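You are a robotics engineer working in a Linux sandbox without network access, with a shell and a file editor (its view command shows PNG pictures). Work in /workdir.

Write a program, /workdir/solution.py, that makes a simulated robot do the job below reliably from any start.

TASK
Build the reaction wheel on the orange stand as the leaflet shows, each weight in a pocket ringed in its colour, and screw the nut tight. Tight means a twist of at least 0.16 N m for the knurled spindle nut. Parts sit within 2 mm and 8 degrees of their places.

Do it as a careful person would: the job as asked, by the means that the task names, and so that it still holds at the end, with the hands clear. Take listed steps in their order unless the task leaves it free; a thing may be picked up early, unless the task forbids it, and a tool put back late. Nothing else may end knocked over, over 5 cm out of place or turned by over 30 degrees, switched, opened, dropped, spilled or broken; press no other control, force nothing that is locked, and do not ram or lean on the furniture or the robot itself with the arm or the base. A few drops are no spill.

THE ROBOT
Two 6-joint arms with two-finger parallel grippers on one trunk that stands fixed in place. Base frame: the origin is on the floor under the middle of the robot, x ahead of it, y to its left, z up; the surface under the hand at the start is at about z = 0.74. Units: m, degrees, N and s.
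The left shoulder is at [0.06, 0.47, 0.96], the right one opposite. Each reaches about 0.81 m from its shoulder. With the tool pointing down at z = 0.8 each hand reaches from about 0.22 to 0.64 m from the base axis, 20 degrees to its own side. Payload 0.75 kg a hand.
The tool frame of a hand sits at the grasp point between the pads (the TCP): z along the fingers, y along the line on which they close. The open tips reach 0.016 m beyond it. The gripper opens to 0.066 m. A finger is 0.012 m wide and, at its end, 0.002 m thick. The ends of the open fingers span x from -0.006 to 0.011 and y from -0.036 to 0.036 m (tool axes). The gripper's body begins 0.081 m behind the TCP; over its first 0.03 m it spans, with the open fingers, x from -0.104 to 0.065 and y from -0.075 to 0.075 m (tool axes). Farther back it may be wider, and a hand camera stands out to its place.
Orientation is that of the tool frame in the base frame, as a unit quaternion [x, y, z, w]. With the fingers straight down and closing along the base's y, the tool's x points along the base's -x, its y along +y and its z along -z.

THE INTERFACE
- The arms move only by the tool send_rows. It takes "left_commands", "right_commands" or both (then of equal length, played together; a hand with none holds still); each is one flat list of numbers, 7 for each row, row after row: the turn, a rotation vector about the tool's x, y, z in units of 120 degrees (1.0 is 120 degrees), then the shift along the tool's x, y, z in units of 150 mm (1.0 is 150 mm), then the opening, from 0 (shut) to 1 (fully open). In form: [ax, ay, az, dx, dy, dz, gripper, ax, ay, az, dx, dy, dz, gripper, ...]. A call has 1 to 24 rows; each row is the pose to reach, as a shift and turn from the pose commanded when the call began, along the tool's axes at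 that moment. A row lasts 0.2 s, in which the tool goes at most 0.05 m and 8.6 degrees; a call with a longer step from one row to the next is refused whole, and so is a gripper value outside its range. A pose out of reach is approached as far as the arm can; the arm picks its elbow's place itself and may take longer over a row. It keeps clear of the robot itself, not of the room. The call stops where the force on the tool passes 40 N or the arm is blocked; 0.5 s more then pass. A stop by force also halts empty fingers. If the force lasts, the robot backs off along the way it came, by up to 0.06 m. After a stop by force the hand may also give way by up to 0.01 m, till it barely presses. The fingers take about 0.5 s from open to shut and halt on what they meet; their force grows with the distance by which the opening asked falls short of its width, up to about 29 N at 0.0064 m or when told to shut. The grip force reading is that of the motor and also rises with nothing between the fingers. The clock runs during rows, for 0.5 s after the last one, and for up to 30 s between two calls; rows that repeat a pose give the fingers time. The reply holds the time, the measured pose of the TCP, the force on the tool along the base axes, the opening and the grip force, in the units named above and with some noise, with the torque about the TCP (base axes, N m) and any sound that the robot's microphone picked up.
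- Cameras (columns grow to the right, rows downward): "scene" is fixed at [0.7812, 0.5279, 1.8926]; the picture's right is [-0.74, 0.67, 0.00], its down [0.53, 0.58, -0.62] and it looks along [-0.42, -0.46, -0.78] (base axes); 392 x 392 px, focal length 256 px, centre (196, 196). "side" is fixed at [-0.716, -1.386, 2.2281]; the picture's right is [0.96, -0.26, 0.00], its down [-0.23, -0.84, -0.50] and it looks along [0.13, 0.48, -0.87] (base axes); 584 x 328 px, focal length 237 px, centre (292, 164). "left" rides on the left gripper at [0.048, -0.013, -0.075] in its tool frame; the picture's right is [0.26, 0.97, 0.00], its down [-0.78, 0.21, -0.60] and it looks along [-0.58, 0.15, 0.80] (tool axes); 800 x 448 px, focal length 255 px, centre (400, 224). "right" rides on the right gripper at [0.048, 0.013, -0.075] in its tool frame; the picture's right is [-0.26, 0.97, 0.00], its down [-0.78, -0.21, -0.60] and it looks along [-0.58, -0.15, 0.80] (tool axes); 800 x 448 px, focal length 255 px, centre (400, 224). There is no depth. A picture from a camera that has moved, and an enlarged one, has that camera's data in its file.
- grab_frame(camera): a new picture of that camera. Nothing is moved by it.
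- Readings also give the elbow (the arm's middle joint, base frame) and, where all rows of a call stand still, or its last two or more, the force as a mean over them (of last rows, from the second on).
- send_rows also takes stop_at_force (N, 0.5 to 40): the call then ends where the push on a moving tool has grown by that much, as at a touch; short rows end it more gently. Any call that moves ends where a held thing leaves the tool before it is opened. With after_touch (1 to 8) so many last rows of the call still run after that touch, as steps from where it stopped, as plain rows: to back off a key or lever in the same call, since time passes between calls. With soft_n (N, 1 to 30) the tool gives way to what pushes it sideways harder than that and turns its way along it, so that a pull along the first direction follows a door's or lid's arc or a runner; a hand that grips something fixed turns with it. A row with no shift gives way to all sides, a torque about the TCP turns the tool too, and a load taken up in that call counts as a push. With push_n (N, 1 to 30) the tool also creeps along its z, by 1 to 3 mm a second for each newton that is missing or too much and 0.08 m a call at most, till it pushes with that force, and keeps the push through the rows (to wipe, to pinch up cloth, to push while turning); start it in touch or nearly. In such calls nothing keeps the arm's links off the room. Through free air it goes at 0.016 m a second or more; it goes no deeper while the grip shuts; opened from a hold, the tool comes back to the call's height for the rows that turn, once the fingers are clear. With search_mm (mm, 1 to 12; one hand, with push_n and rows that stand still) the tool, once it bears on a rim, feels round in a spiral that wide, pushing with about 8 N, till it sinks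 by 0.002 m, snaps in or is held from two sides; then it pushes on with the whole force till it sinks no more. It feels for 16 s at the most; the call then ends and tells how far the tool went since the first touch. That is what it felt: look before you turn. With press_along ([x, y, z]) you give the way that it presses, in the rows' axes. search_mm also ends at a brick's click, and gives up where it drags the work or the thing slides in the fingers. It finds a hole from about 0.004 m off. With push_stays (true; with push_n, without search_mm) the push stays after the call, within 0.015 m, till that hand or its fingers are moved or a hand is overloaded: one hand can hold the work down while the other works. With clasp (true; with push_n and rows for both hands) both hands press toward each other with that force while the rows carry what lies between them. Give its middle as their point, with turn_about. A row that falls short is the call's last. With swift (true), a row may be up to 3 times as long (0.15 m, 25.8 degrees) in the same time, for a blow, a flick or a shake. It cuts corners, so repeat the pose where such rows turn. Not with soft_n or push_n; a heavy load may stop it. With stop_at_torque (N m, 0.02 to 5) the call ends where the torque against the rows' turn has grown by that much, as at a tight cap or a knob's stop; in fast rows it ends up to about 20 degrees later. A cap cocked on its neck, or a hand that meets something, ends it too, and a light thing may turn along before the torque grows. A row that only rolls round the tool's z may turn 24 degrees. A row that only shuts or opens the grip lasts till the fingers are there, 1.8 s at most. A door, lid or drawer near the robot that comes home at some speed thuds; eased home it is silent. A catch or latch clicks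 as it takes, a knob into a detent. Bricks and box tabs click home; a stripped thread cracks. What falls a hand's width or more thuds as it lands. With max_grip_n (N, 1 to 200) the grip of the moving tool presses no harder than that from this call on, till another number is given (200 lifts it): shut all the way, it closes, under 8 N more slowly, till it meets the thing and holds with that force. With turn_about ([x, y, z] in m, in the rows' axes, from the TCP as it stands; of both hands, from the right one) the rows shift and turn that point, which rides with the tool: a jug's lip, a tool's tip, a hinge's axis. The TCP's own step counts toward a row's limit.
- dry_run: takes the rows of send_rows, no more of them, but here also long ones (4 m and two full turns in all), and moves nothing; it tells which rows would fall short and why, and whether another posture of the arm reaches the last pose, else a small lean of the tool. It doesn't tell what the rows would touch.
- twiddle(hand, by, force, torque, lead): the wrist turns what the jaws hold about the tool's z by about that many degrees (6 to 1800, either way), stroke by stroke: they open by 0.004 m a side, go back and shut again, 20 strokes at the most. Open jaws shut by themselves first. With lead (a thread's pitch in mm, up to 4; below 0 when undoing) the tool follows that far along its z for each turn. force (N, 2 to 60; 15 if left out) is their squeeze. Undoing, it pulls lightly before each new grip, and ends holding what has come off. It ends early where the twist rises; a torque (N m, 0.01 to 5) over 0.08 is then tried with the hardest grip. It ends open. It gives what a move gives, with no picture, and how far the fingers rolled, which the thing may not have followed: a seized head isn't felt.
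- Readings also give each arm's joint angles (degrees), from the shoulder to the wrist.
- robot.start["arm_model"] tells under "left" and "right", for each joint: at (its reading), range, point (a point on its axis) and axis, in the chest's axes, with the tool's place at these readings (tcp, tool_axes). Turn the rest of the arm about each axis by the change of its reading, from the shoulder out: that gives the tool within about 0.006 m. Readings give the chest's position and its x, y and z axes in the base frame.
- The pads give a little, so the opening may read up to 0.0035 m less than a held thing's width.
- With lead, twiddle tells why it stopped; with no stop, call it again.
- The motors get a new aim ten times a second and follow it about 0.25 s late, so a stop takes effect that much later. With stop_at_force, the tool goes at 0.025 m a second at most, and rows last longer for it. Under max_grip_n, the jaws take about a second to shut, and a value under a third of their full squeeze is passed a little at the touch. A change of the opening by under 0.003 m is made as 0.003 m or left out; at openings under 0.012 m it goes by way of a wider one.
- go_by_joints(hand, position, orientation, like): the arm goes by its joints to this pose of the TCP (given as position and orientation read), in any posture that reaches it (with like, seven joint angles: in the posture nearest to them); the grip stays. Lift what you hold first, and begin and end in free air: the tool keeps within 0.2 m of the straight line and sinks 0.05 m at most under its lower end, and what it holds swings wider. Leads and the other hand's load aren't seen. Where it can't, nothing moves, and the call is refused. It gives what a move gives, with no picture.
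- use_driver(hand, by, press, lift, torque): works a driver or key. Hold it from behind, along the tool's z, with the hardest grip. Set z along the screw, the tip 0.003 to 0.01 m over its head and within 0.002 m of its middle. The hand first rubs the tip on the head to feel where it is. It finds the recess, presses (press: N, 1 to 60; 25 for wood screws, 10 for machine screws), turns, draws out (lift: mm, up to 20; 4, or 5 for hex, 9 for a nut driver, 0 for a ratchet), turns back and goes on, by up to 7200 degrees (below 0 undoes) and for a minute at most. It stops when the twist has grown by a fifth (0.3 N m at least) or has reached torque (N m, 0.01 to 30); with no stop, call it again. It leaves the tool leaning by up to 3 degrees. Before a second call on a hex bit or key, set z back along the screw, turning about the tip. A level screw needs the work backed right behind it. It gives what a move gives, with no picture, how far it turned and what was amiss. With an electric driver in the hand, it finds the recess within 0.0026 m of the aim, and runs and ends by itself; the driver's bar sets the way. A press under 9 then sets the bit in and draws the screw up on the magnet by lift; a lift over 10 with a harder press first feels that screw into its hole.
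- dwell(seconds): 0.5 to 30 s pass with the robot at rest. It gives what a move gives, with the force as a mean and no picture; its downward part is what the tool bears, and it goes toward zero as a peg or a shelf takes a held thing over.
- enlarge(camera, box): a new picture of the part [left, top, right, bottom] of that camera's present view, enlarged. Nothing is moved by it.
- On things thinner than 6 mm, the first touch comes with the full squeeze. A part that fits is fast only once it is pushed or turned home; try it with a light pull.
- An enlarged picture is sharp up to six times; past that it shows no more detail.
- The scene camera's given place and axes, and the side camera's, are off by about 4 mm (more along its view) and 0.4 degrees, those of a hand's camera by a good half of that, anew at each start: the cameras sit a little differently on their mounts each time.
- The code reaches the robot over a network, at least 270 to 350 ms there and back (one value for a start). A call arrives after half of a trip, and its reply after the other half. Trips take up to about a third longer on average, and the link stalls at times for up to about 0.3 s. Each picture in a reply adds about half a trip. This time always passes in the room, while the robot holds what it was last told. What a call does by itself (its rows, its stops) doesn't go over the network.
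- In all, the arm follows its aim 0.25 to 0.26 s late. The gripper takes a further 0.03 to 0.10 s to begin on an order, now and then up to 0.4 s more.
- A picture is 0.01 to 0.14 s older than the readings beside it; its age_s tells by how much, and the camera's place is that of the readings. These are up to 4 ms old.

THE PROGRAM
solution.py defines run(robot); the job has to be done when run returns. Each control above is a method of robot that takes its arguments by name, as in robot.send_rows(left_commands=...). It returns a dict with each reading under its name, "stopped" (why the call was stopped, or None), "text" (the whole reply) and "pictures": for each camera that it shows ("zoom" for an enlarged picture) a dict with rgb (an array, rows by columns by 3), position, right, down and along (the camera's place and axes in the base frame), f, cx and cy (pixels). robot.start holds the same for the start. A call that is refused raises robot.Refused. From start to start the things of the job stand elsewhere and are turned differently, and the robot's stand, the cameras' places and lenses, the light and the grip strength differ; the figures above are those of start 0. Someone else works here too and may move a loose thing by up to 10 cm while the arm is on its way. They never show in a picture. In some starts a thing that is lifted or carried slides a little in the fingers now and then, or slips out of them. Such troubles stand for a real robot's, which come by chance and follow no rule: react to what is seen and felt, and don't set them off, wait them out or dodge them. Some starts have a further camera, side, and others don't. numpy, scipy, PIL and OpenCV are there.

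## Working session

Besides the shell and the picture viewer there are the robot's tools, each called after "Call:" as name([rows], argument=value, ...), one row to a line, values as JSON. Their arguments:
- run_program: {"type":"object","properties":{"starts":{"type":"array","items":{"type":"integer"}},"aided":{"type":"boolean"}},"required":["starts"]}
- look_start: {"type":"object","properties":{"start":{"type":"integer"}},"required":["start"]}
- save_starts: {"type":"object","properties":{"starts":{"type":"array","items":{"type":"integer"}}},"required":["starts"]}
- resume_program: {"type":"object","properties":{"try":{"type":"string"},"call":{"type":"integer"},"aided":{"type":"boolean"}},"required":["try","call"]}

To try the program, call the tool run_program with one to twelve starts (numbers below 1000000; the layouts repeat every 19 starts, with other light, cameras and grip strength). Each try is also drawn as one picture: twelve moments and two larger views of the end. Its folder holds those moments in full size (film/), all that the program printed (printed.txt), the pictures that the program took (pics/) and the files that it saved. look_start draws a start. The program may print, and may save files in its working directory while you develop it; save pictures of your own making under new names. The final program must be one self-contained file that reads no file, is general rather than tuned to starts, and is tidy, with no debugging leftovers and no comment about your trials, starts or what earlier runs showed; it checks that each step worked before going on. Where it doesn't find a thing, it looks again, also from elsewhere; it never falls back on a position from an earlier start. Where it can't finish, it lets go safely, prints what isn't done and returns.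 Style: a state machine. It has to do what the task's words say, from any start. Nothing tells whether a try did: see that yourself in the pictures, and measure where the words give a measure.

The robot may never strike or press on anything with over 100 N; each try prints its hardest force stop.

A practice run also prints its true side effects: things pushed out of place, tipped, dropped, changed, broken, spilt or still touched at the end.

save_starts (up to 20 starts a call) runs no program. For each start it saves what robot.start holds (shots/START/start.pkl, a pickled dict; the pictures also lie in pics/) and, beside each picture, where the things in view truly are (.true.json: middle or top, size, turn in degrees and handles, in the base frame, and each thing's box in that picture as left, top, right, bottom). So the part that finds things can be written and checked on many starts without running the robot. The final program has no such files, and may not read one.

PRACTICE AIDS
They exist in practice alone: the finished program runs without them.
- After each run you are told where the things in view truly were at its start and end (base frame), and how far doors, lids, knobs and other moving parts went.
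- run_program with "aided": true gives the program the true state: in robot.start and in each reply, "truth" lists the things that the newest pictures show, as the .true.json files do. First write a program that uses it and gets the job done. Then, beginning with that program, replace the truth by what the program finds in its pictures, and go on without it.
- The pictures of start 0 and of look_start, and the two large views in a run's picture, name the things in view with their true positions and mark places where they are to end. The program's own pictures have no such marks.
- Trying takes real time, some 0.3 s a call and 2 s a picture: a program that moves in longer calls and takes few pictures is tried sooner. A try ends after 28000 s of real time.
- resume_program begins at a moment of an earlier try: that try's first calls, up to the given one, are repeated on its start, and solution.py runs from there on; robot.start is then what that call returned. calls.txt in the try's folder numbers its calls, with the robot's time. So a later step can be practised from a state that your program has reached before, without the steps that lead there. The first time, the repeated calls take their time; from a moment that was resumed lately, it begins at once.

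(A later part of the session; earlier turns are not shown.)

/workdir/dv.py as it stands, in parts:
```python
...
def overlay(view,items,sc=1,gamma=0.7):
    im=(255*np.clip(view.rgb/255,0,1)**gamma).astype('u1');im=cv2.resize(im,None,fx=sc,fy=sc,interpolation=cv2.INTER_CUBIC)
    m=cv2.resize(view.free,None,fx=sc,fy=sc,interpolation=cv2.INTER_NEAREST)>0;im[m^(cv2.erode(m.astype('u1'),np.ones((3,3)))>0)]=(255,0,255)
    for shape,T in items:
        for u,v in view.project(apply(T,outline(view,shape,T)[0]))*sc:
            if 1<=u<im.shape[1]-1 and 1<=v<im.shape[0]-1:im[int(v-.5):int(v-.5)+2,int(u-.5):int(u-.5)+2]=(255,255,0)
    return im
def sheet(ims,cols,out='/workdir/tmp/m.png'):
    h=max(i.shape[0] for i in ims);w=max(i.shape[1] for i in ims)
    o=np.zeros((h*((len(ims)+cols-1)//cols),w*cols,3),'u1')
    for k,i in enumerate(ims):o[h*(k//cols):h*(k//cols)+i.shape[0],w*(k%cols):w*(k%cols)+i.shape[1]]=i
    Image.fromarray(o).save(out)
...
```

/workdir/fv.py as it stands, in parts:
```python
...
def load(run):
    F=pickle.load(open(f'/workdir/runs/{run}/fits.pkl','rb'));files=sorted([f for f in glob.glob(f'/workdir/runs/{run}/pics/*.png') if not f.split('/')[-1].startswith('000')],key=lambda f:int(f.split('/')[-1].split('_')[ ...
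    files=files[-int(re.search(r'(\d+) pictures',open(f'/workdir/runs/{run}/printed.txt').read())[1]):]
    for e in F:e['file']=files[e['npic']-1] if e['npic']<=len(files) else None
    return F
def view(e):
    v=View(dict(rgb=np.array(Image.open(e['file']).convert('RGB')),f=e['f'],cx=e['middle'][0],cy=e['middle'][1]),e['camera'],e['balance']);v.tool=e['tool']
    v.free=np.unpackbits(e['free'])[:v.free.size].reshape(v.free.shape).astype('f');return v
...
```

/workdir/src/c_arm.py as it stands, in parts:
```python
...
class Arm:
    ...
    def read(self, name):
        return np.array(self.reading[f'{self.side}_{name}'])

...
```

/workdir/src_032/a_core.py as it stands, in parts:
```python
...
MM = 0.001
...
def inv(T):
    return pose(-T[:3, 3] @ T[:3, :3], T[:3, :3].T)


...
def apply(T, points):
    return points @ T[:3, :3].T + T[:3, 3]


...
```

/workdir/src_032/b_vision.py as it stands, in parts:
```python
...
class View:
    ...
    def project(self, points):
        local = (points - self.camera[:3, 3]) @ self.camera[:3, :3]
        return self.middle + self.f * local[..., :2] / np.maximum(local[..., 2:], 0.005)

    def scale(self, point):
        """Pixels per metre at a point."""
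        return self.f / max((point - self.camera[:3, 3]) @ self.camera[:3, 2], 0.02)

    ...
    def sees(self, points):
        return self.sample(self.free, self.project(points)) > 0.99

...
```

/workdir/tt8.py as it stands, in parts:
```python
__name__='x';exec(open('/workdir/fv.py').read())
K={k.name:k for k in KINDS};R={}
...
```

Call:
run_program(starts=[0,1,2,3,4,5,6,7,8,9,10,18], aided=true)

```text
start 0: the program ran to its end; ended at 1115 s after 803 calls; force stops 0; side effects: none; picture: runs/033_start0/film.png
truly, at the start (base frame, m): spacer ring middle [0.4, 0.207, 0.745], turned -93.0 degrees; pocketed reaction wheel middle [0.555, 0.369, 0.751], turned -61.0 degrees; brass rim weight middle [0.371, -0.063, 0.75], turned -86.0 degrees; steel rim weight middle [0.369, 0.055, 0.75], turned -113.0 degrees; aluminium rim weight middle [0.327, -0.113, 0.75], turned -63.0 degrees; steel rim weight middle [0.552, -0.109, 0.75], turned -74.0 degrees; brass rim weight middle [0.382, -0.005, 0.75], turned -55.0 degrees; steel rim weight middle [0.397, -0.145, 0.75], turned -106.0 degrees; steel rim weight middle [0.497, -0.061, 0.75], turned -85.0 degrees; clamp disc middle [0.589, -0.025, 0.746], turned -84.0 degrees; knurled spindle nut middle [0.513, 0.229, 0.747], turned -57.0 degrees
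truly, at the end (base frame, m): pocketed reaction wheel middle [0.492, 0.11, 0.805], turned -92.0 degrees; brass rim weight middle [0.493, 0.147, 0.807], turned -60.0 degrees; steel rim weight middle [0.425, 0.167, 0.747], turned -127.0 degrees; aluminium rim weight middle [0.455, 0.111, 0.807], turned -40.0 degrees; steel rim weight middle [0.467, 0.137, 0.807], turned -38.0 degrees; brass rim weight middle [0.49, 0.073, 0.807], turned -11.0 degrees; steel rim weight middle [0.517, 0.083, 0.807], turned -69.0 degrees; aluminium rim weight middle [0.529, 0.108, 0.807], turned -85.0 degrees; steel rim weight middle [0.464, 0.085, 0.807], turned -63.0 degrees; clamp disc middle [0.589, -0.025, 0.746], turned -84.0 degrees; knurled spindle nut middle [0.513, 0.229, 0.747], turned -57.0 degrees; leaflet middle [0.773, 0.233, 0.873], turned -95.0 degrees
Setback: the spacer is not between the fingers.
Setback: a part slipped out of the fingers.
Setback: the brass weight is not in its place.
Setback: a part slipped out of the fingers.
Setback: a part slipped out of the fingers.
Setback: a part slipped out of the fingers.
Setback: a part slipped out of the fingers.
Setback: the steel weight is not in its place.
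Setback: no way to take the steel weight.
Setback: no way to take the steel weight.
Setback: no way to take the steel weight.
Setback: no way to take the steel weight.
Setback: no way to take the steel weight.
Setback: no way to take the steel weight.
Setback: no way to take the steel weight.
Setback: no way to take the steel weight.
Setback: no way to take the steel weight.
real 1090 s, cpu 86 s, 803 calls, 181 pictures

start 1: the program ran to its end; ended at 1327 s after 793 calls; force stops 0; side effects: rw weight5 is still touched; picture: runs/033_start1/film.png
truly, at the start (base frame, m): spacer ring middle [0.322, 0.142, 0.745], turned -106.0 degrees; pocketed reaction wheel middle [0.574, 0.335, 0.751], turned -57.0 degrees; brass rim weight middle [0.493, -0.05, 0.75], turned -103.0 degrees; steel rim weight middle [0.355, 0.009, 0.75], turned -57.0 degrees; aluminium rim weight middle [0.33, -0.046, 0.75], turned -63.0 degrees; steel rim weight middle [0.433, -0.11, 0.75], turned -55.0 degrees; brass rim weight middle [0.394, -0.056, 0.75], turned -105.0 degrees; steel rim weight middle [0.398, -0.096, 0.75], turned -88.0 degrees; steel rim weight middle [0.322, -0.002, 0.75], turned -90.0 degrees; clamp disc middle [0.602, -0.067, 0.746], turned -54.0 degrees; knurled spindle nut middle [0.615, 0.122, 0.747], turned -89.0 degrees
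truly, at the end (base frame, m): pocketed reaction wheel middle [0.492, 0.11, 0.805], turned -91.0 degrees; brass rim weight middle [0.493, -0.05, 0.75], turned -103.0 degrees; steel rim weight middle [0.46, 0.014, 0.747], turned -24.0 degrees; aluminium rim weight middle [0.455, 0.11, 0.807], turned -44.0 degrees; steel rim weight middle [0.433, -0.11, 0.75], turned -55.0 degrees; brass rim weight middle [0.492, 0.147, 0.807], turned 66.0 degrees; steel rim weight middle [0.474, 0.094, 0.844], turned -80.0 degrees; steel rim weight middle [0.466, 0.136, 0.807], turned -70.0 degrees; clamp disc middle [0.602, -0.067, 0.746], turned -54.0 degrees; knurled spindle nut middle [0.557, 0.232, 0.747], turned -63.0 degrees; leaflet middle [0.775, 0.193, 0.873], turned -89.0 degrees
Setback: a part slipped out of the fingers.
Setback: a part slipped out of the fingers.
Setback: a part slipped out of the fingers.
Setback: the steel weight is not in its place.
Setback: a part slipped out of the fingers.
Setback: the brass weight is not in its place.
Setback: the steel weight did not go in.
Setback: the steel weight did not go in.
Setback: the steel weight did not go in.
Setback: the steel weight has turned in the fingers.
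Setback: the steel weight has turned in the fingers.
Setback: the steel weight did not go in.
Setback: the steel weight did not go in.
Setback: the steel weight has turned too far in the fingers.
Setback: the steel weight did not go in.
Setback: the steel weight did not go in.
Setback: the steel weight did not go in.
real 1417 s, cpu 55 s, 793 calls, 133 pictures

start 2: the program ran to its end; ended at 1030 s after 681 calls; force stops 0; side effects: rw weight3 is still touched; picture: runs/033_start2/film.png
truly, at the start (base frame, m): spacer ring middle [0.385, 0.199, 0.745], turned -86.0 degrees; pocketed reaction wheel middle [0.565, 0.341, 0.751], turned -38.0 degrees; brass rim weight middle [0.399, 0.042, 0.75], turned -60.0 degrees; steel rim weight middle [0.54, 0.008, 0.75], turned -87.0 degrees; aluminium rim weight middle [0.338, -0.079, 0.75], turned -116.0 degrees; steel rim weight middle [0.503, -0.071, 0.75], turned -117.0 degrees; brass rim weight middle [0.371, -0.099, 0.75], turned -103.0 degrees; steel rim weight middle [0.388, -0.134, 0.75], turned -122.0 degrees; aluminium rim weight middle [0.576, -0.003, 0.75], turned -116.0 degrees; clamp disc middle [0.587, -0.112, 0.746], turned -101.0 degrees; knurled spindle nut middle [0.6, 0.153, 0.747], turned -94.0 degrees
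truly, at the end (base frame, m): pocketed reaction wheel middle [0.492, 0.11, 0.805], turned -90.0 degrees; brass rim weight middle [0.492, 0.146, 0.807], turned 29.0 degrees; aluminium rim weight middle [0.455, 0.109, 0.807], turned -95.0 degrees; steel rim weight middle [0.468, 0.134, 0.844], turned 86.0 degrees; brass rim weight middle [0.493, 0.073, 0.807], turned 80.0 degrees; steel rim weight middle [0.464, 0.137, 0.81], turned -141.0 degrees; clamp disc middle [0.587, -0.112, 0.746], turned -101.0 degrees; knurled spindle nut middle [0.6, 0.153, 0.747], turned -94.0 degrees; leaflet middle [0.781, 0.172, 0.873], turned -97.0 degrees
Setback: a part slipped out of the fingers.
Setback: the brass weight is not in its place.
Setback: a part slipped out of the fingers.
Setback: the brass weight is not in its place.
Setback: the steel weight is not between the fingers.
Setback: a part slipped out of the fingers.
Setback: the steel weight is not in its place.
Setback: a part slipped out of the fingers.
Setback: the steel weight is not between the fingers.
Setback: the steel weight did not go in.
Setback: the steel weight did not go in.
Setback: the steel weight did not go in.
Setback: the steel weight did not go in.
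Setback: the steel weight did not go in.
Setback: the steel weight did not go in.
Setback: the steel weight did not go in.
Setback: the steel weight did not go in.
real 1050 s, cpu 65 s, 681 calls, 145 pictures

start 3: the program ran to its end; ended at 1047 s after 659 calls; force stops 0; side effects: none; picture: runs/033_start3/film.png
truly, at the start (base frame, m): spacer ring middle [0.4, 0.159, 0.745], turned -94.0 degrees; pocketed reaction wheel middle [0.557, 0.341, 0.751], turned -68.0 degrees; brass rim weight middle [0.602, -0.006, 0.75], turned -104.0 degrees; steel rim weight middle [0.343, 0.092, 0.75], turned -115.0 degrees; aluminium rim weight middle [0.378, -0.114, 0.75], turned -53.0 degrees; brass rim weight middle [0.319, -0.05, 0.75], turned -66.0 degrees; steel rim weight middle [0.415, -0.125, 0.75], turned -105.0 degrees; aluminium rim weight middle [0.452, -0.032, 0.75], turned -62.0 degrees; steel rim weight middle [0.376, 0.018, 0.75], turned -110.0 degrees; clamp disc middle [0.621, -0.092, 0.746], turned -84.0 degrees; knurled spindle nut middle [0.607, 0.19, 0.747], turned -87.0 degrees
truly, at the end (base frame, m): pocketed reaction wheel middle [0.492, 0.11, 0.805], turned -94.0 degrees; steel rim weight middle [0.337, 0.117, 0.747], turned -171.0 degrees; aluminium rim weight middle [0.507, 0.098, 0.809], turned 151.0 degrees; brass rim weight middle [0.463, 0.088, 0.81], turned -31.0 degrees; steel rim weight middle [0.381, 0.029, 0.747], turned -144.0 degrees; aluminium rim weight middle [0.455, 0.113, 0.807], turned -79.0 degrees; steel rim weight middle [0.467, 0.138, 0.807], turned -99.0 degrees; clamp disc middle [0.621, -0.092, 0.746], turned -84.0 degrees; knurled spindle nut middle [0.607, 0.19, 0.747], turned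 -87.0 degrees; leaflet middle [0.759, 0.187, 0.873], turned -92.0 degrees
Setback: a part slipped out of the fingers.
Setback: a part slipped out of the fingers.
Setback: the brass weight is not in its place.
Setback: a part slipped out of the fingers.
Setback: a part slipped out of the fingers.
Setback: the red weight is not in its place.
Setback: the steel weight did not go in.
Setback: the steel weight did not go in.
Setback: the steel weight did not go in.
Setback: the steel weight did not go in.
Setback: the steel weight did not go in.
Setback: the steel weight did not go in.
Setback: the steel weight did not go in.
Setback: the steel weight did not go in.
Setback: the steel weight did not go in.
Setback: the steel weight sits oddly in the fingers.
Setback: the steel weight is not between the fingers.
real 1137 s, cpu 90 s, 659 calls, 164 pictures

start 4: the program ran to its end; ended at 1292 s after 888 calls; force stops 0; side effects: none; picture: runs/033_start4/film.png
truly, at the start (base frame, m): spacer ring middle [0.334, 0.138, 0.745], turned -73.0 degrees; pocketed reaction wheel middle [0.536, 0.373, 0.751], turned -54.0 degrees; brass rim weight middle [0.402, -0.024, 0.75], turned -83.0 degrees; steel rim weight middle [0.507, -0.058, 0.75], turned -58.0 degrees; aluminium rim weight middle [0.496, -0.149, 0.75], turned -83.0 degrees; steel rim weight middle [0.394, 0.011, 0.75], turned -59.0 degrees; brass rim weight middle [0.366, -0.048, 0.75], turned -80.0 degrees; steel rim weight middle [0.553, -0.189, 0.75], turned -98.0 degrees; aluminium rim weight middle [0.583, 0.103, 0.75], turned -105.0 degrees; steel rim weight middle [0.455, -0.036, 0.75], turned -67.0 degrees; clamp disc middle [0.577, -0.059, 0.746], turned -85.0 degrees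; knurled spindle nut middle [0.559, 0.26, 0.747], turned -112.0 degrees
truly, at the end (base frame, m): pocketed reaction wheel middle [0.492, 0.11, 0.805], turned -87.0 degrees; brass rim weight middle [0.49, 0.146, 0.807], turned -60.0 degrees; steel rim weight middle [0.519, 0.085, 0.807], turned -27.0 degrees; aluminium rim weight middle [0.529, 0.112, 0.807], turned -39.0 degrees; steel rim weight middle [0.465, 0.134, 0.807], turned -40.0 degrees; brass rim weight middle [0.494, 0.073, 0.807], turned -56.0 degrees; steel rim weight middle [0.516, 0.137, 0.807], turned -142.0 degrees; aluminium rim weight middle [0.455, 0.108, 0.807], turned -70.0 degrees; steel rim weight middle [0.468, 0.082, 0.807], turned -56.0 degrees; clamp disc middle [0.492, 0.109, 0.823], turned -35.0 degrees; knurled spindle nut middle [0.492, 0.11, 0.838], turned 71.0 degrees
Setback: a part slipped out of the fingers.
Setback: a part slipped out of the fingers.
Setback: the steel weight is not in its place.
Setback: a part slipped out of the fingers.
Setback: a part slipped out of the fingers.
The wheel is built and the nut is tight.
real 1225 s, cpu 54 s, 888 calls, 163 pictures

start 5: the program ran to its end; ended at 1742 s after 1197 calls; force stops 0; side effects: none; picture: runs/033_start5/film.png
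truly, at the start (base frame, m): spacer ring middle [0.402, 0.204, 0.745], turned -114.0 degrees; pocketed reaction wheel middle [0.433, 0.337, 0.751], turned -55.0 degrees; brass rim weight middle [0.539, -0.067, 0.75], turned -120.0 degrees; steel rim weight middle [0.551, -0.013, 0.75], turned -97.0 degrees; aluminium rim weight middle [0.445, -0.169, 0.75], turned -118.0 degrees; steel rim weight middle [0.391, 0.022, 0.75], turned -108.0 degrees; brass rim weight middle [0.329, -0.023, 0.75], turned -82.0 degrees; steel rim weight middle [0.382, -0.15, 0.75], turned -69.0 degrees; aluminium rim weight middle [0.591, 0.112, 0.75], turned -96.0 degrees; steel rim weight middle [0.504, -0.103, 0.75], turned -61.0 degrees; clamp disc middle [0.621, 0.016, 0.746], turned -90.0 degrees; knurled spindle nut middle [0.568, 0.284, 0.747], turned -93.0 degrees
truly, at the end (base frame, m): pocketed reaction wheel middle [0.492, 0.11, 0.805], turned -87.0 degrees; brass rim weight middle [0.494, 0.073, 0.807], turned -92.0 degrees; steel rim weight middle [0.517, 0.137, 0.807], turned -66.0 degrees; aluminium rim weight middle [0.529, 0.111, 0.807], turned -70.0 degrees; steel rim weight middle [0.465, 0.134, 0.807], turned -91.0 degrees; brass rim weight middle [0.49, 0.146, 0.807], turned 120.0 degrees; steel rim weight middle [0.519, 0.085, 0.807], turned -31.0 degrees; aluminium rim weight middle [0.455, 0.108, 0.807], turned -64.0 degrees; steel rim weight middle [0.467, 0.083, 0.807], turned -31.0 degrees; clamp disc middle [0.492, 0.109, 0.823], turned -93.0 degrees; knurled spindle nut middle [0.492, 0.11, 0.838], turned 73.0 degrees
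Setback: a part slipped out of the fingers.
Setback: a part slipped out of the fingers.
Setback: a part slipped out of the fingers.
Setback: the brass weight is not in its place.
Setback: a part slipped out of the fingers.
Setback: a part slipped out of the fingers.
Setback: the brass weight is not in its place.
Setback: a part slipped out of the fingers.
The wheel is built and the nut is tight.
real 1640 s, cpu 104 s, 1197 calls, 210 pictures

start 6: the program ran to its end; ended at 1512 s after 1048 calls; force stops 0; side effects: none; picture: runs/033_start6/film.png
truly, at the start (base frame, m): spacer ring middle [0.354, 0.202, 0.745], turned -98.0 degrees; pocketed reaction wheel middle [0.581, 0.353, 0.751], turned -62.0 degrees; brass rim weight middle [0.482, -0.045, 0.75], turned -89.0 degrees; steel rim weight middle [0.399, 0.054, 0.75], turned -77.0 degrees; aluminium rim weight middle [0.509, -0.149, 0.75], turned -64.0 degrees; steel rim weight middle [0.386, -0.097, 0.75], turned -106.0 degrees; brass rim weight middle [0.414, -0.053, 0.75], turned -73.0 degrees; steel rim weight middle [0.441, -0.094, 0.75], turned -116.0 degrees; aluminium rim weight middle [0.473, 0.017, 0.75], turned -97.0 degrees; steel rim weight middle [0.434, 0.006, 0.75], turned -79.0 degrees; clamp disc middle [0.584, -0.1, 0.746], turned -102.0 degrees; knurled spindle nut middle [0.572, 0.201, 0.747], turned -61.0 degrees
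truly, at the end (base frame, m): pocketed reaction wheel middle [0.492, 0.11, 0.805], turned -87.0 degrees; brass rim weight middle [0.494, 0.072, 0.807], turned -98.0 degrees; steel rim weight middle [0.468, 0.082, 0.807], turned -145.0 degrees; aluminium rim weight middle [0.529, 0.111, 0.807], turned -22.0 degrees; steel rim weight middle [0.519, 0.085, 0.807], turned -83.0 degrees; brass rim weight middle [0.49, 0.146, 0.807], turned 15.0 degrees; steel rim weight middle [0.516, 0.137, 0.807], turned -83.0 degrees; aluminium rim weight middle [0.455, 0.107, 0.807], turned -128.0 degrees; steel rim weight middle [0.464, 0.134, 0.807], turned -46.0 degrees; clamp disc middle [0.492, 0.11, 0.823], turned -62.0 degrees; knurled spindle nut middle [0.492, 0.11, 0.838], turned 74.0 degrees
Setback: the steel weight is not between the fingers.
Setback: the steel weight is not between the fingers.
Setback: a part slipped out of the fingers.
Setback: a part slipped out of the fingers.
Setback: the steel weight is not in its place.
Setback: a part slipped out of the fingers.
Setback: a part slipped out of the fingers.
Setback: the brass weight is not in its place.
The wheel is built and the nut is tight.
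real 1476 s, cpu 96 s, 1048 calls, 191 pictures

start 7: the program ran to its end; ended at 1333 s after 906 calls; force stops 0; side effects: rw weight3 is still touched; picture: runs/033_start7/film.png
truly, at the start (base frame, m): spacer ring middle [0.511, 0.235, 0.745], turned -71.0 degrees; pocketed reaction wheel middle [0.471, 0.338, 0.751], turned -76.0 degrees; brass rim weight middle [0.405, -0.003, 0.75], turned -119.0 degrees; steel rim weight middle [0.544, -0.043, 0.75], turned -98.0 degrees; aluminium rim weight middle [0.554, -0.169, 0.75], turned -105.0 degrees; steel rim weight middle [0.5, -0.103, 0.75], turned -89.0 degrees; brass rim weight middle [0.353, -0.061, 0.75], turned -60.0 degrees; steel rim weight middle [0.507, -0.195, 0.75], turned -100.0 degrees; aluminium rim weight middle [0.37, 0.09, 0.75], turned -61.0 degrees; steel rim weight middle [0.393, 0.055, 0.75], turned -90.0 degrees; clamp disc middle [0.607, -0.089, 0.746], turned -90.0 degrees
truly, at the end (base frame, m): pocketed reaction wheel middle [0.492, 0.11, 0.805], turned -91.0 degrees; brass rim weight middle [0.492, 0.073, 0.807], turned -109.0 degrees; steel rim weight middle [0.544, -0.043, 0.75], turned -98.0 degrees; aluminium rim weight middle [0.529, 0.109, 0.807], turned 9.0 degrees; steel rim weight middle [0.469, 0.085, 0.843], turned -55.0 degrees; brass rim weight middle [0.493, 0.147, 0.807], turned -34.0 degrees; steel rim weight middle [0.465, 0.084, 0.807], turned -81.0 degrees; aluminium rim weight middle [0.455, 0.11, 0.807], turned -53.0 degrees; steel rim weight middle [0.466, 0.136, 0.807], turned -59.0 degrees; clamp disc middle [0.607, -0.089, 0.746], turned -90.0 degrees; leaflet middle [0.779, 0.131, 0.873], turned -91.0 degrees
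Setback: a part slipped out of the fingers.
Setback: a part slipped out of the fingers.
Setback: the steel weight is not in its place.
Setback: the steel weight is not between the fingers.
Setback: the steel weight is not in its place.
Setback: a part slipped out of the fingers.
Setback: the steel weight is not in its place.
Setback: a part slipped out of the fingers.
Setback: the steel weight did not go in.
Setback: the steel weight did not go in.
Setback: the steel weight did not go in.
Setback: the steel weight did not go in.
Setback: the steel weight did not go in.
Setback: the steel weight did not go in.
Setback: the steel weight did not go in.
Setback: the steel weight did not go in.
Setback: the steel weight did not go in.
real 1427 s, cpu 73 s, 906 calls, 175 pictures

start 8: the program ran to its end; ended at 1990 s after 1165 calls; force stops 0; side effects: none; picture: runs/033_start8/film.png
truly, at the start (base frame, m): spacer ring middle [0.364, 0.142, 0.745], turned -110.0 degrees; pocketed reaction wheel middle [0.45, 0.333, 0.751], turned -66.0 degrees; brass rim weight middle [0.586, 0.039, 0.75], turned -60.0 degrees; steel rim weight middle [0.486, -0.048, 0.75], turned -73.0 degrees; aluminium rim weight middle [0.476, -0.175, 0.75], turned -91.0 degrees; steel rim weight middle [0.362, 0.034, 0.75], turned -88.0 degrees; brass rim weight middle [0.577, 0.004, 0.75], turned -98.0 degrees; steel rim weight middle [0.492, -0.118, 0.75], turned -112.0 degrees; aluminium rim weight middle [0.436, -0.021, 0.75], turned -111.0 degrees; steel rim weight middle [0.347, -0.009, 0.75], turned -84.0 degrees; clamp disc middle [0.599, -0.084, 0.746], turned -55.0 degrees; knurled spindle nut middle [0.566, 0.214, 0.747], turned -106.0 degrees
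truly, at the end (base frame, m): pocketed reaction wheel middle [0.492, 0.11, 0.805], turned -91.0 degrees; brass rim weight middle [0.492, 0.073, 0.807], turned -19.0 degrees; aluminium rim weight middle [0.527, 0.109, 0.81], turned -71.0 degrees; steel rim weight middle [0.518, 0.083, 0.807], turned -85.0 degrees; clamp disc middle [0.599, -0.084, 0.746], turned -55.0 degrees
Setback: the spacer is not between the fingers.
Setback: a part slipped out of the fingers.
Setback: the steel weight is not in its place.
Setback: a part slipped out of the fingers.
Setback: the steel weight is not in its place.
Setback: the steel weight is not between the fingers.
Setback: the steel weight is not in its place.
Setback: a part slipped out of the fingers.
Setback: the red weight is not in its place.
Setback: a part slipped out of the fingers.
Setback: a part slipped out of the fingers.
Setback: no way to take the steel weight.
Nowhere to be seen: red weight.
Not done: red weight, steel weight, clamp disc, nut.
real 1798 s, cpu 277 s, 1165 calls, 415 pictures

start 9: the program ran to its end; ended at 1203 s after 920 calls; force stops 0; side effects: none; picture: runs/033_start9/film.png
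truly, at the start (base frame, m): spacer ring middle [0.401, 0.195, 0.745], turned -58.0 degrees; pocketed reaction wheel middle [0.474, 0.363, 0.751], turned -54.0 degrees; brass rim weight middle [0.483, -0.046, 0.75], turned -104.0 degrees; steel rim weight middle [0.4, 0.04, 0.75], turned -96.0 degrees; aluminium rim weight middle [0.349, -0.05, 0.75], turned -86.0 degrees; steel rim weight middle [0.454, -0.112, 0.75], turned -104.0 degrees; brass rim weight middle [0.401, -0.095, 0.75], turned -119.0 degrees; steel rim weight middle [0.585, -0.147, 0.75], turned -116.0 degrees; aluminium rim weight middle [0.623, 0.067, 0.75], turned -117.0 degrees; steel rim weight middle [0.357, 0.023, 0.75], turned -112.0 degrees; clamp disc middle [0.602, -0.042, 0.746], turned -63.0 degrees; knurled spindle nut middle [0.676, 0.171, 0.747], turned -72.0 degrees
truly, at the end (base frame, m): pocketed reaction wheel middle [0.492, 0.11, 0.805], turned -88.0 degrees; brass rim weight middle [0.493, 0.073, 0.807], turned -118.0 degrees; steel rim weight middle [0.467, 0.083, 0.807], turned -90.0 degrees; aluminium rim weight middle [0.455, 0.109, 0.807], turned -68.0 degrees; steel rim weight middle [0.519, 0.085, 0.807], turned -75.0 degrees; brass rim weight middle [0.491, 0.147, 0.807], turned -94.0 degrees; steel rim weight middle [0.517, 0.137, 0.807], turned -151.0 degrees; aluminium rim weight middle [0.529, 0.111, 0.807], turned -138.0 degrees; steel rim weight middle [0.465, 0.135, 0.807], turned -95.0 degrees; clamp disc middle [0.492, 0.11, 0.823], turned -17.0 degrees; knurled spindle nut middle [0.492, 0.11, 0.838], turned 84.0 degrees
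Setback: a part slipped out of the fingers.
Setback: a part slipped out of the fingers.
Setback: a part slipped out of the fingers.
Setback: the steel weight is not in its place.
The wheel is built and the nut is tight.
real 1100 s, cpu 44 s, 920 calls, 148 pictures

start 10: the program ran to its end; ended at 1343 s after 846 calls; force stops 0; side effects: none; picture: runs/033_start10/film.png
truly, at the start (base frame, m): spacer ring middle [0.55, 0.251, 0.745], turned -118.0 degrees; pocketed reaction wheel middle [0.568, 0.368, 0.751], turned -86.0 degrees; brass rim weight middle [0.402, 0.042, 0.75], turned -88.0 degrees; steel rim weight middle [0.37, 0.019, 0.75], turned -64.0 degrees; aluminium rim weight middle [0.413, -0.169, 0.75], turned -116.0 degrees; steel rim weight middle [0.427, -0.095, 0.75], turned -111.0 degrees; brass rim weight middle [0.378, -0.092, 0.75], turned -109.0 degrees; steel rim weight middle [0.491, -0.108, 0.75], turned -65.0 degrees; aluminium rim weight middle [0.444, -0.024, 0.75], turned -109.0 degrees; steel rim weight middle [0.533, 0.01, 0.75], turned -111.0 degrees; clamp disc middle [0.593, -0.115, 0.746], turned -113.0 degrees; knurled spindle nut middle [0.606, 0.136, 0.747], turned -117.0 degrees
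truly, at the end (base frame, m): pocketed reaction wheel middle [0.492, 0.11, 0.805], turned -90.0 degrees; aluminium rim weight middle [0.529, 0.109, 0.807], turned -71.0 degrees; brass rim weight middle [0.492, 0.072, 0.807], turned -91.0 degrees; steel rim weight middle [0.519, 0.083, 0.807], turned -33.0 degrees; clamp disc middle [0.415, 0.059, 0.746], turned -12.0 degrees; knurled spindle nut middle [0.606, 0.136, 0.747], turned -117.0 degrees
Setback: a part slipped out of the fingers.
Setback: a part slipped out of the fingers.
Setback: the brass weight is not in its place.
Setback: a part slipped out of the fingers.
Setback: a part slipped out of the fingers.
Setback: the clamp disc is not in its place.
Nowhere to be seen: clamp disc.
Not done: clamp disc, nut.
real 1217 s, cpu 89 s, 846 calls, 220 pictures

start 18: the program ran to its end; ended at 1145 s after 777 calls; force stops 0; side effects: none; picture: runs/033_start18/film.png
truly, at the start (base frame, m): spacer ring middle [0.445, 0.214, 0.745], turned -80.0 degrees; pocketed reaction wheel middle [0.499, 0.374, 0.751], turned -56.0 degrees; brass rim weight middle [0.394, 0.076, 0.75], turned -82.0 degrees; steel rim weight middle [0.368, 0.03, 0.75], turned -126.0 degrees; aluminium rim weight middle [0.335, -0.13, 0.75], turned -105.0 degrees; steel rim weight middle [0.516, -0.098, 0.75], turned -66.0 degrees; brass rim weight middle [0.498, -0.062, 0.75], turned -62.0 degrees; steel rim weight middle [0.385, -0.14, 0.75], turned -82.0 degrees; aluminium rim weight middle [0.476, 0.012, 0.75], turned -127.0 degrees; steel rim weight middle [0.322, 0.075, 0.75], turned -99.0 degrees; clamp disc middle [0.642, -0.064, 0.746], turned -127.0 degrees; knurled spindle nut middle [0.523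, 0.26, 0.747], turned -53.0 degrees; leaflet middle [0.736, 0.259, 0.873], turned -81.0 degrees
truly, at the end (base frame, m): pocketed reaction wheel middle [0.492, 0.11, 0.805], turned -86.0 degrees; brass rim weight middle [0.489, 0.13, 0.808], turned -57.0 degrees; steel rim weight middle [0.468, 0.082, 0.807], turned -117.0 degrees; aluminium rim weight middle [0.455, 0.108, 0.807], turned -166.0 degrees; steel rim weight middle [0.52, 0.086, 0.807], turned -29.0 degrees; brass rim weight middle [0.489, 0.147, 0.807], turned -26.0 degrees; steel rim weight middle [0.516, 0.138, 0.807], turned -36.0 degrees; aluminium rim weight middle [0.529, 0.113, 0.807], turned -155.0 degrees; steel rim weight middle [0.464, 0.134, 0.807], turned -75.0 degrees; clamp disc middle [0.642, -0.064, 0.746], turned -127.0 degrees; knurled spindle nut middle [0.523, 0.26, 0.747], turned -53.0 degrees; leaflet middle [0.736, 0.259, 0.873], turned -81.0 degrees
Setback: a part slipped out of the fingers.
Setback: the spacer is not in its place.
Setback: a part slipped out of the fingers.
Setback: a part slipped out of the fingers.
Setback: the brass weight is not in its place.
Setback: a part slipped out of the fingers.
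Setback: the red weight is not in its place.
Setback: the red weight is not between the fingers.
Setback: no way to take the brass weight.
Setback: no way to take the brass weight.
Setback: no way to take the brass weight.
Setback: no way to take the brass weight.
Setback: no way to take the brass weight.
Setback: no way to take the brass weight.
Setback: no way to take the brass weight.
Setback: no way to take the brass weight.
Setback: no way to take the brass weight.
real 1083 s, cpu 95 s, 777 calls, 184 pictures
```

```bash
cd /workdir && for s in 0 1 2 3 4 5 6 7 8 9 10 18; do echo "--- $s"; grep -E "SABOT|lost at|stopped in" runs/033_start$s/log.txt | sed -E 's/\[\(.*//; s/; the commanded.*//' | tr -s ' ' | tr '\n' '|' | cut -c1-700; echo; done
```

```text
--- 0
 lost at [404.6 206.2 780.8] 0.0389 | !! SABOTAGE brass weight [492.4 74. 853.4]| lost at [491.6 74.7 850.7] 0.0 | !! SABOTAGE brass weight [407.3 87.9 871. ]| lost at [406.9 87.8 870.9] 0.0 | !! 304 stopped in row 5 (left hand): the held thing left the tool| lost at [393.6 108.5 806. ] 0.0 | !! SABOTAGE brass weight [393.8 98. 810.7]| lost at [393.8 97.6 810.9] 0.0 | !! SABOTAGE steel weight [470.3 135.6 874.2]| lost at [470. 135.9 871.3] 0.0 |

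--- 1
 !! SABOTAGE nut [610.4 125.8 804.5]| lost at [612. 125.5 807.6] 0.0 | !! SABOTAGE nut [554.2 233.4 777.1]| lost at [553.4 234.3 774.7] 0.0 | !! SABOTAGE steel weight [469.5 83.3 855. ]| lost at [469.2 83.5 854.1] 0.0 | !! SABOTAGE brass weight [493.7 146.2 905.8]| lost at [493.2 146.6 904.4] 0.0 |

--- 2
 !! SABOTAGE brass weight [493.5 147. 848.1]| lost at [493.8 147.7 847.8] 0.0 | !! SABOTAGE brass weight [464.1 30.8 867.7]| lost at [463.4 30.5 867.5] 0.0 | lost at [ 385.8 -134.2 788.2] 0.0266 | !! SABOTAGE steel weight [465.4 134.9 868.7]| lost at [464.8 135.3 867.4] 0.0 | !! SABOTAGE steel weight [373.3 12.3 829.2]| lost at [374.2 11.9 829.6] 0.0 | lost at [417.3 -16.1 772.4] 0.0269 |

--- 3
 !! SABOTAGE steel weight [340.5 97.7 831.3]| lost at [340.3 97.2 831.8] 0.0 | !! SABOTAGE brass weight [490.2 148.7 910.6]| lost at [490.5 148.3 911. ] 0.0 | !! SABOTAGE red weight [427.5 -46.1 846.2]| lost at [426. -46.2 846.1] 0.0 | !! SABOTAGE red weight [528.3 113.2 871.7]| lost at [529.1 112.4 872.5] 0.0 |

--- 4
 !! SABOTAGE red weight [479.1 244.1 877.2]| lost at [479.3 244.1 877.8] 0.0 | !! SABOTAGE steel weight [474.8 106.7 902.5]| lost at [474.9 106.4 902.3] 0.0 | !! SABOTAGE clamp disc [357. 7.6 779.9]| lost at [356.9 7.8 779.6] 0.0 | !! SABOTAGE nut [553.7 261.1 799.9]| lost at [554.3 260.8 801.9] 0.0 |

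--- 5
 !! 158 stopped in row 5 (left hand): the held thing left the tool| lost at [431.6 336.1 814.6] 0.0 | !! SABOTAGE brass weight [331.6 -16.8 899.4]| lost at [331.4 -16.8 900.6] 0.0 | !! SABOTAGE brass weight [493.6 149. 903.9]| lost at [493.5 148.5 904. ] 0.0 | !! 319 stopped in row 5 (left hand): the held thing left the tool| lost at [394.9 146.4 806.6] 0.0 | !! SABOTAGE brass weight [493. 145.9 850.5]| lost at [492.7 145.9 849.4] 0.0 | !! SABOTAGE brass weight [462.9 201. 850.6]| lost at [461.1 202.4 849.4] 0.0 |

--- 6
 lost at [659.9 33.2 791.4] 0.0267 | lost at [436. 3.2 796.3] 0.027 | !! SABOTAGE steel weight [348. -5.8 815.1]| lost at [348.3 -6.1 816. ] 0.0 | !! SABOTAGE steel weight [461.7 87.3 868.6]| lost at [462.1 86.8 869. ] 0.0 | !! SABOTAGE steel weight [359.1 74. 810. ]| lost at [359.9 73.6 810.3] 0.0 | !! SABOTAGE brass weight [473.2 99.2 914.8]| lost at [472.6 99.5 914.6] 0.0 |

--- 7
 !! SABOTAGE steel weight [391.9 60.9 864. ]| lost at [393.5 61.4 866. ] 0.0 | !! SABOTAGE steel weight [466.3 142.6 867.4]| lost at [466.4 142.5 867.5] 0.0 | lost at [464.6 137.4 848.9] 0.0266 | !! SABOTAGE steel weight [471.7 85.5 869.3]| lost at [471.7 85.7 869.1] 0.0 | !! SABOTAGE red weight [378.4 11.2 828.4]| lost at [378.9 11.7 828.5] 0.0 |

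--- 8
 lost at [368.7 137.5 781.9] 0.0388 | !! SABOTAGE steel weight [519.9 86.7 879.1]| lost at [519.5 86.8 879.3] 0.0 | !! SABOTAGE steel weight [518.4 88.3 878. ]| lost at [519. 87.9 877.8] 0.0 | lost at [506.8 76.3 841.7] 0.0266 | !! SABOTAGE red weight [531.7 110.2 855.2]| lost at [530.7 111.2 852.6] 0.0 | !! SABOTAGE brass weight [382.7 36.8 786. ]| lost at [382.5 36.7 785. ] 0.0 | !! 889 stopped in row 6 (left hand): the held thing left the tool| lost at [381.2 36.7 815.3] 0.0 |

--- 9
 !! SABOTAGE brass weight [401.6 -92.9 884.6]| lost at [401.5 -93. 888. ] 0.0 | !! SABOTAGE steel weight [381.3 15.6 780.5]| lost at [381.2 15.4 780. ] 0.0 | !! SABOTAGE steel weight [495. 121.8 881.4]| lost at [495.2 121.5 881.4] 0.0 |

--- 10
 !! SABOTAGE brass weight [490.9 146.7 848.4]| lost at [490.9 147. 847. ] 0.0 | !! SABOTAGE brass weight [476.1 50.2 869.8]| lost at [475.8 50.4 869.9] 0.0 | !! SABOTAGE steel weight [379.9 13.9 779.7]| lost at [380. 13.9 779.2] 0.0 | !! 625 stopped in row 7 (left hand): the held thing left the tool| lost at [493.9 108.6 903.2] 0.0 |

--- 18
 !! SABOTAGE spacer [474.3 153.4 866. ]| lost at [474.7 153.1 866.5] 0.0 | !! SABOTAGE brass weight [393.3 81.8 854.8]| lost at [394.3 81.5 856.4] 0.0 | !! SABOTAGE brass weight [491.8 148.4 853.2]| lost at [491.6 148.7 852.7] 0.0 | !! SABOTAGE red weight [431.4 58.7 872. ]| lost at [430.7 58.8 871.9] 0.0 | lost at [383.4 20.5 791.6] 0.027 |
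```

```bash
cd /workdir && cat > ls_.py <<'E'
import sys,re
L=open(f'/workdir/runs/{sys.argv[1]}/log.txt').read().split('\n');a,b=int(sys.argv[2]),int(sys.argv[3]);c=0
for l in L:
    m=re.match(r'== \w+ call (\d+)',l)
    if m:c=int(m[1])
    if a<=c<=b and not re.match(r' +\d+ (m|roll) ',l):print(re.sub(r'\[\(.*','',re.sub(' +',' ',l))[:140] if 'bench' not in l else l[:300])
E
grep SETBACK runs/033_start1/log.txt | head -8; python3 ls_.py 033_start1 395 520
```

```text
SETBACK 151 a part slipped out of the fingers
SETBACK 183 a part slipped out of the fingers
SETBACK 349 a part slipped out of the fingers
SETBACK 355 the steel weight is not in its place
SETBACK 380 a part slipped out of the fingers
SETBACK 386 the brass weight is not in its place
SETBACK 496 the steel weight did not go in
SETBACK 526 the steel weight did not go in
== CHOOSE call 396 t588
 plan left brass weight [397.7 167.1 747. ] cost 122.5 lean 25 joints [ -36.4 31.6 113.6 -44.7 19.4 -105.9] [374.4 211.7 759.7]
== APPROACH call 396 t588
== GRASP call 399 t597
 #83 grasp brass weight q 0.98 seen 1.00 off [0. 0.6 2.6] [-0. -0. -0.4]
 #84 held brass weight q 0.94 seen 0.74 foot [18. -0.5 20.5] change [ 0.5 -0.5 0.5] [ 0.5 0.2 -0.9] gap 0.0126 24.2
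== SET_DOWN call 412 t614
 #85 held brass weight q 0.80 seen 0.71 foot [19.1 -1.1 18. ] change [ 1.1 -0.6 -2.5] [ 0.1 -2. -0.1] gap 0.0126 24.7
== CHOOSE call 422 t635
 plan left brass weight [378.6 178.3 740. ] cost 0.1 lean 15 joints [-42.8 28.7 112.2 0.8 25.5 1.4] None
== APPROACH call 422 t635
== GRASP call 424 t640
 #86 grasp brass weight q 0.97 seen 1.00 off [-0.7 0.4 2. ] [ 0. -0. -0.]
 #87 held brass weight q 1.00 seen 0.67 foot [ 7. -0.1 27.9] change [-0. -0.1 0.8] [ 0.3 -0.3 -0.1] gap 0.0126 24.4
== MOUNT call 436 t656
 #88 held brass weight q 0.98 seen 0.65 foot [ 7.1 -0.1 27.7] change [ 0.1 -0. -0.2] [-0.1 -0.1 0. ] gap 0.0126 23.9
 #89 wheel wheel q 0.73 seen 0.35 off [-0. 0.3 0.4] [-0. 0. 0.]
 #90 in brass weight q 0.97 seen 0.63 off [ 0.5 -0.4 -0.3] [-0.6 -0.5 0. ]
== CHECK call 454 t680
 #91 wheel wheel q 0.85 seen 0.89 off [-0.4 -0.1 -0.4] [-0. -0.1 -3.2]
 #92 check brass weight q 0.96 seen 1.00 off [ 0.8 -0. 1.5] [ 0.8 -3. -0. ]
== CHOOSE call 456 t682
 plan left steel weight [399. -94.8 740. ] cost 3.1 lean 25 joints [-59.3 61.9 47.1 1.1 47.3 0.9] None
== APPROACH call 456 t682
== GRASP call 458 t686
 #93 grasp steel weight q 0.96 seen 1.00 off [-0.5 0.8 1.4] [0. 0. 0.]
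 #94 held steel weight q 0.92 seen 0.68 foot [10.1 -0.1 25.9] change [-0. -0.1 -0. ] [ 0.1 -0.1 -0. ] gap 0.0126 24.4
== MOUNT call 473 t706
 #95 held steel weight q 0.92 seen 0.68 foot [10.1 -0.1 25.9] change [ 0. -0. -0.] [-0. -0.2 0. ] gap 0.0126 24.3
 #96 wheel wheel q 0.74 seen 0.50 off [-0.2 0.1 0.4] [ 0. -0. 0.]
 #97 held steel weight q 1.00 seen 0.68 foot [ 9.9 -0.1 26. ] change [-0.2 -0. 0.1] [ 0.2 -0.5 -0.1] gap 0.0126 24.1
SETBACK 496 the steel weight did not go in
== MOUNT call 496 t757
 #98 held steel weight q 0.92 seen 0.67 foot [ 9.9 -0.1 26. ] change [-0. 0. 0.1] [-0.1 -0.1 0. ] gap 0.0126 24.0
 #99 wheel wheel q 0.72 seen 0.49 off [ 0.2 0.7 -0.2] [-0. -0. 0.1]
 #100 held steel weight q 0.98 seen 0.68 foot [ 9.9 0.1 25.8] change [-0. 0.2 -0.2] [-0.6 0.3 0.3] gap 0.0126 24.4
SETBACK 526 the steel weight did not go in
```

```bash
cd /workdir && python3 - <<'E'
__name__='x';exec(open('/workdir/fv.py').read())
ims=[]
for s,pt in ((0,(425,167,747)),(1,(465,84,807)),(2,(464,137,810)),(3,(463,88,810)),(7,(465,84,807)),(8,(527,109,810)),(10,(415,59,746)),(18,(489,130,808))):
    F=load(f'033_start{s}');p=np.array(pt)*MM;n=0
    for e in F[::-1]:
        if e['tag'] not in('stray','wheel'):continue
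        v=view(e);q=apply(inv(e['world']),p);u=v.project(q).astype(int);r=int((0.06 if s==10 else 0.025)*v.scale(q))
        if 60<u[0]<740 and 60<u[1]<390 and r>40 and v.sees(q[None,None]).all():
            M=np.float32([[100/r,0,100-u[0]*100/r],[0,100/r,100-u[1]*100/r]]);im=cv2.warpAffine(overlay(v,[(globals()[e['shape']],e['pose'])]),M,(200,200));cv2.putText(im,f"{s} c{e['call']} {e['quality']:.2f}",(4,14),0,0.5,(255,255,255),1);ims.append(im);n+=1
            if n==4:break
    ims+=[np.zeros((200,200,3),'u1')]*(4-n)
sheet(ims,8)
E
```

```text
(no output)
```

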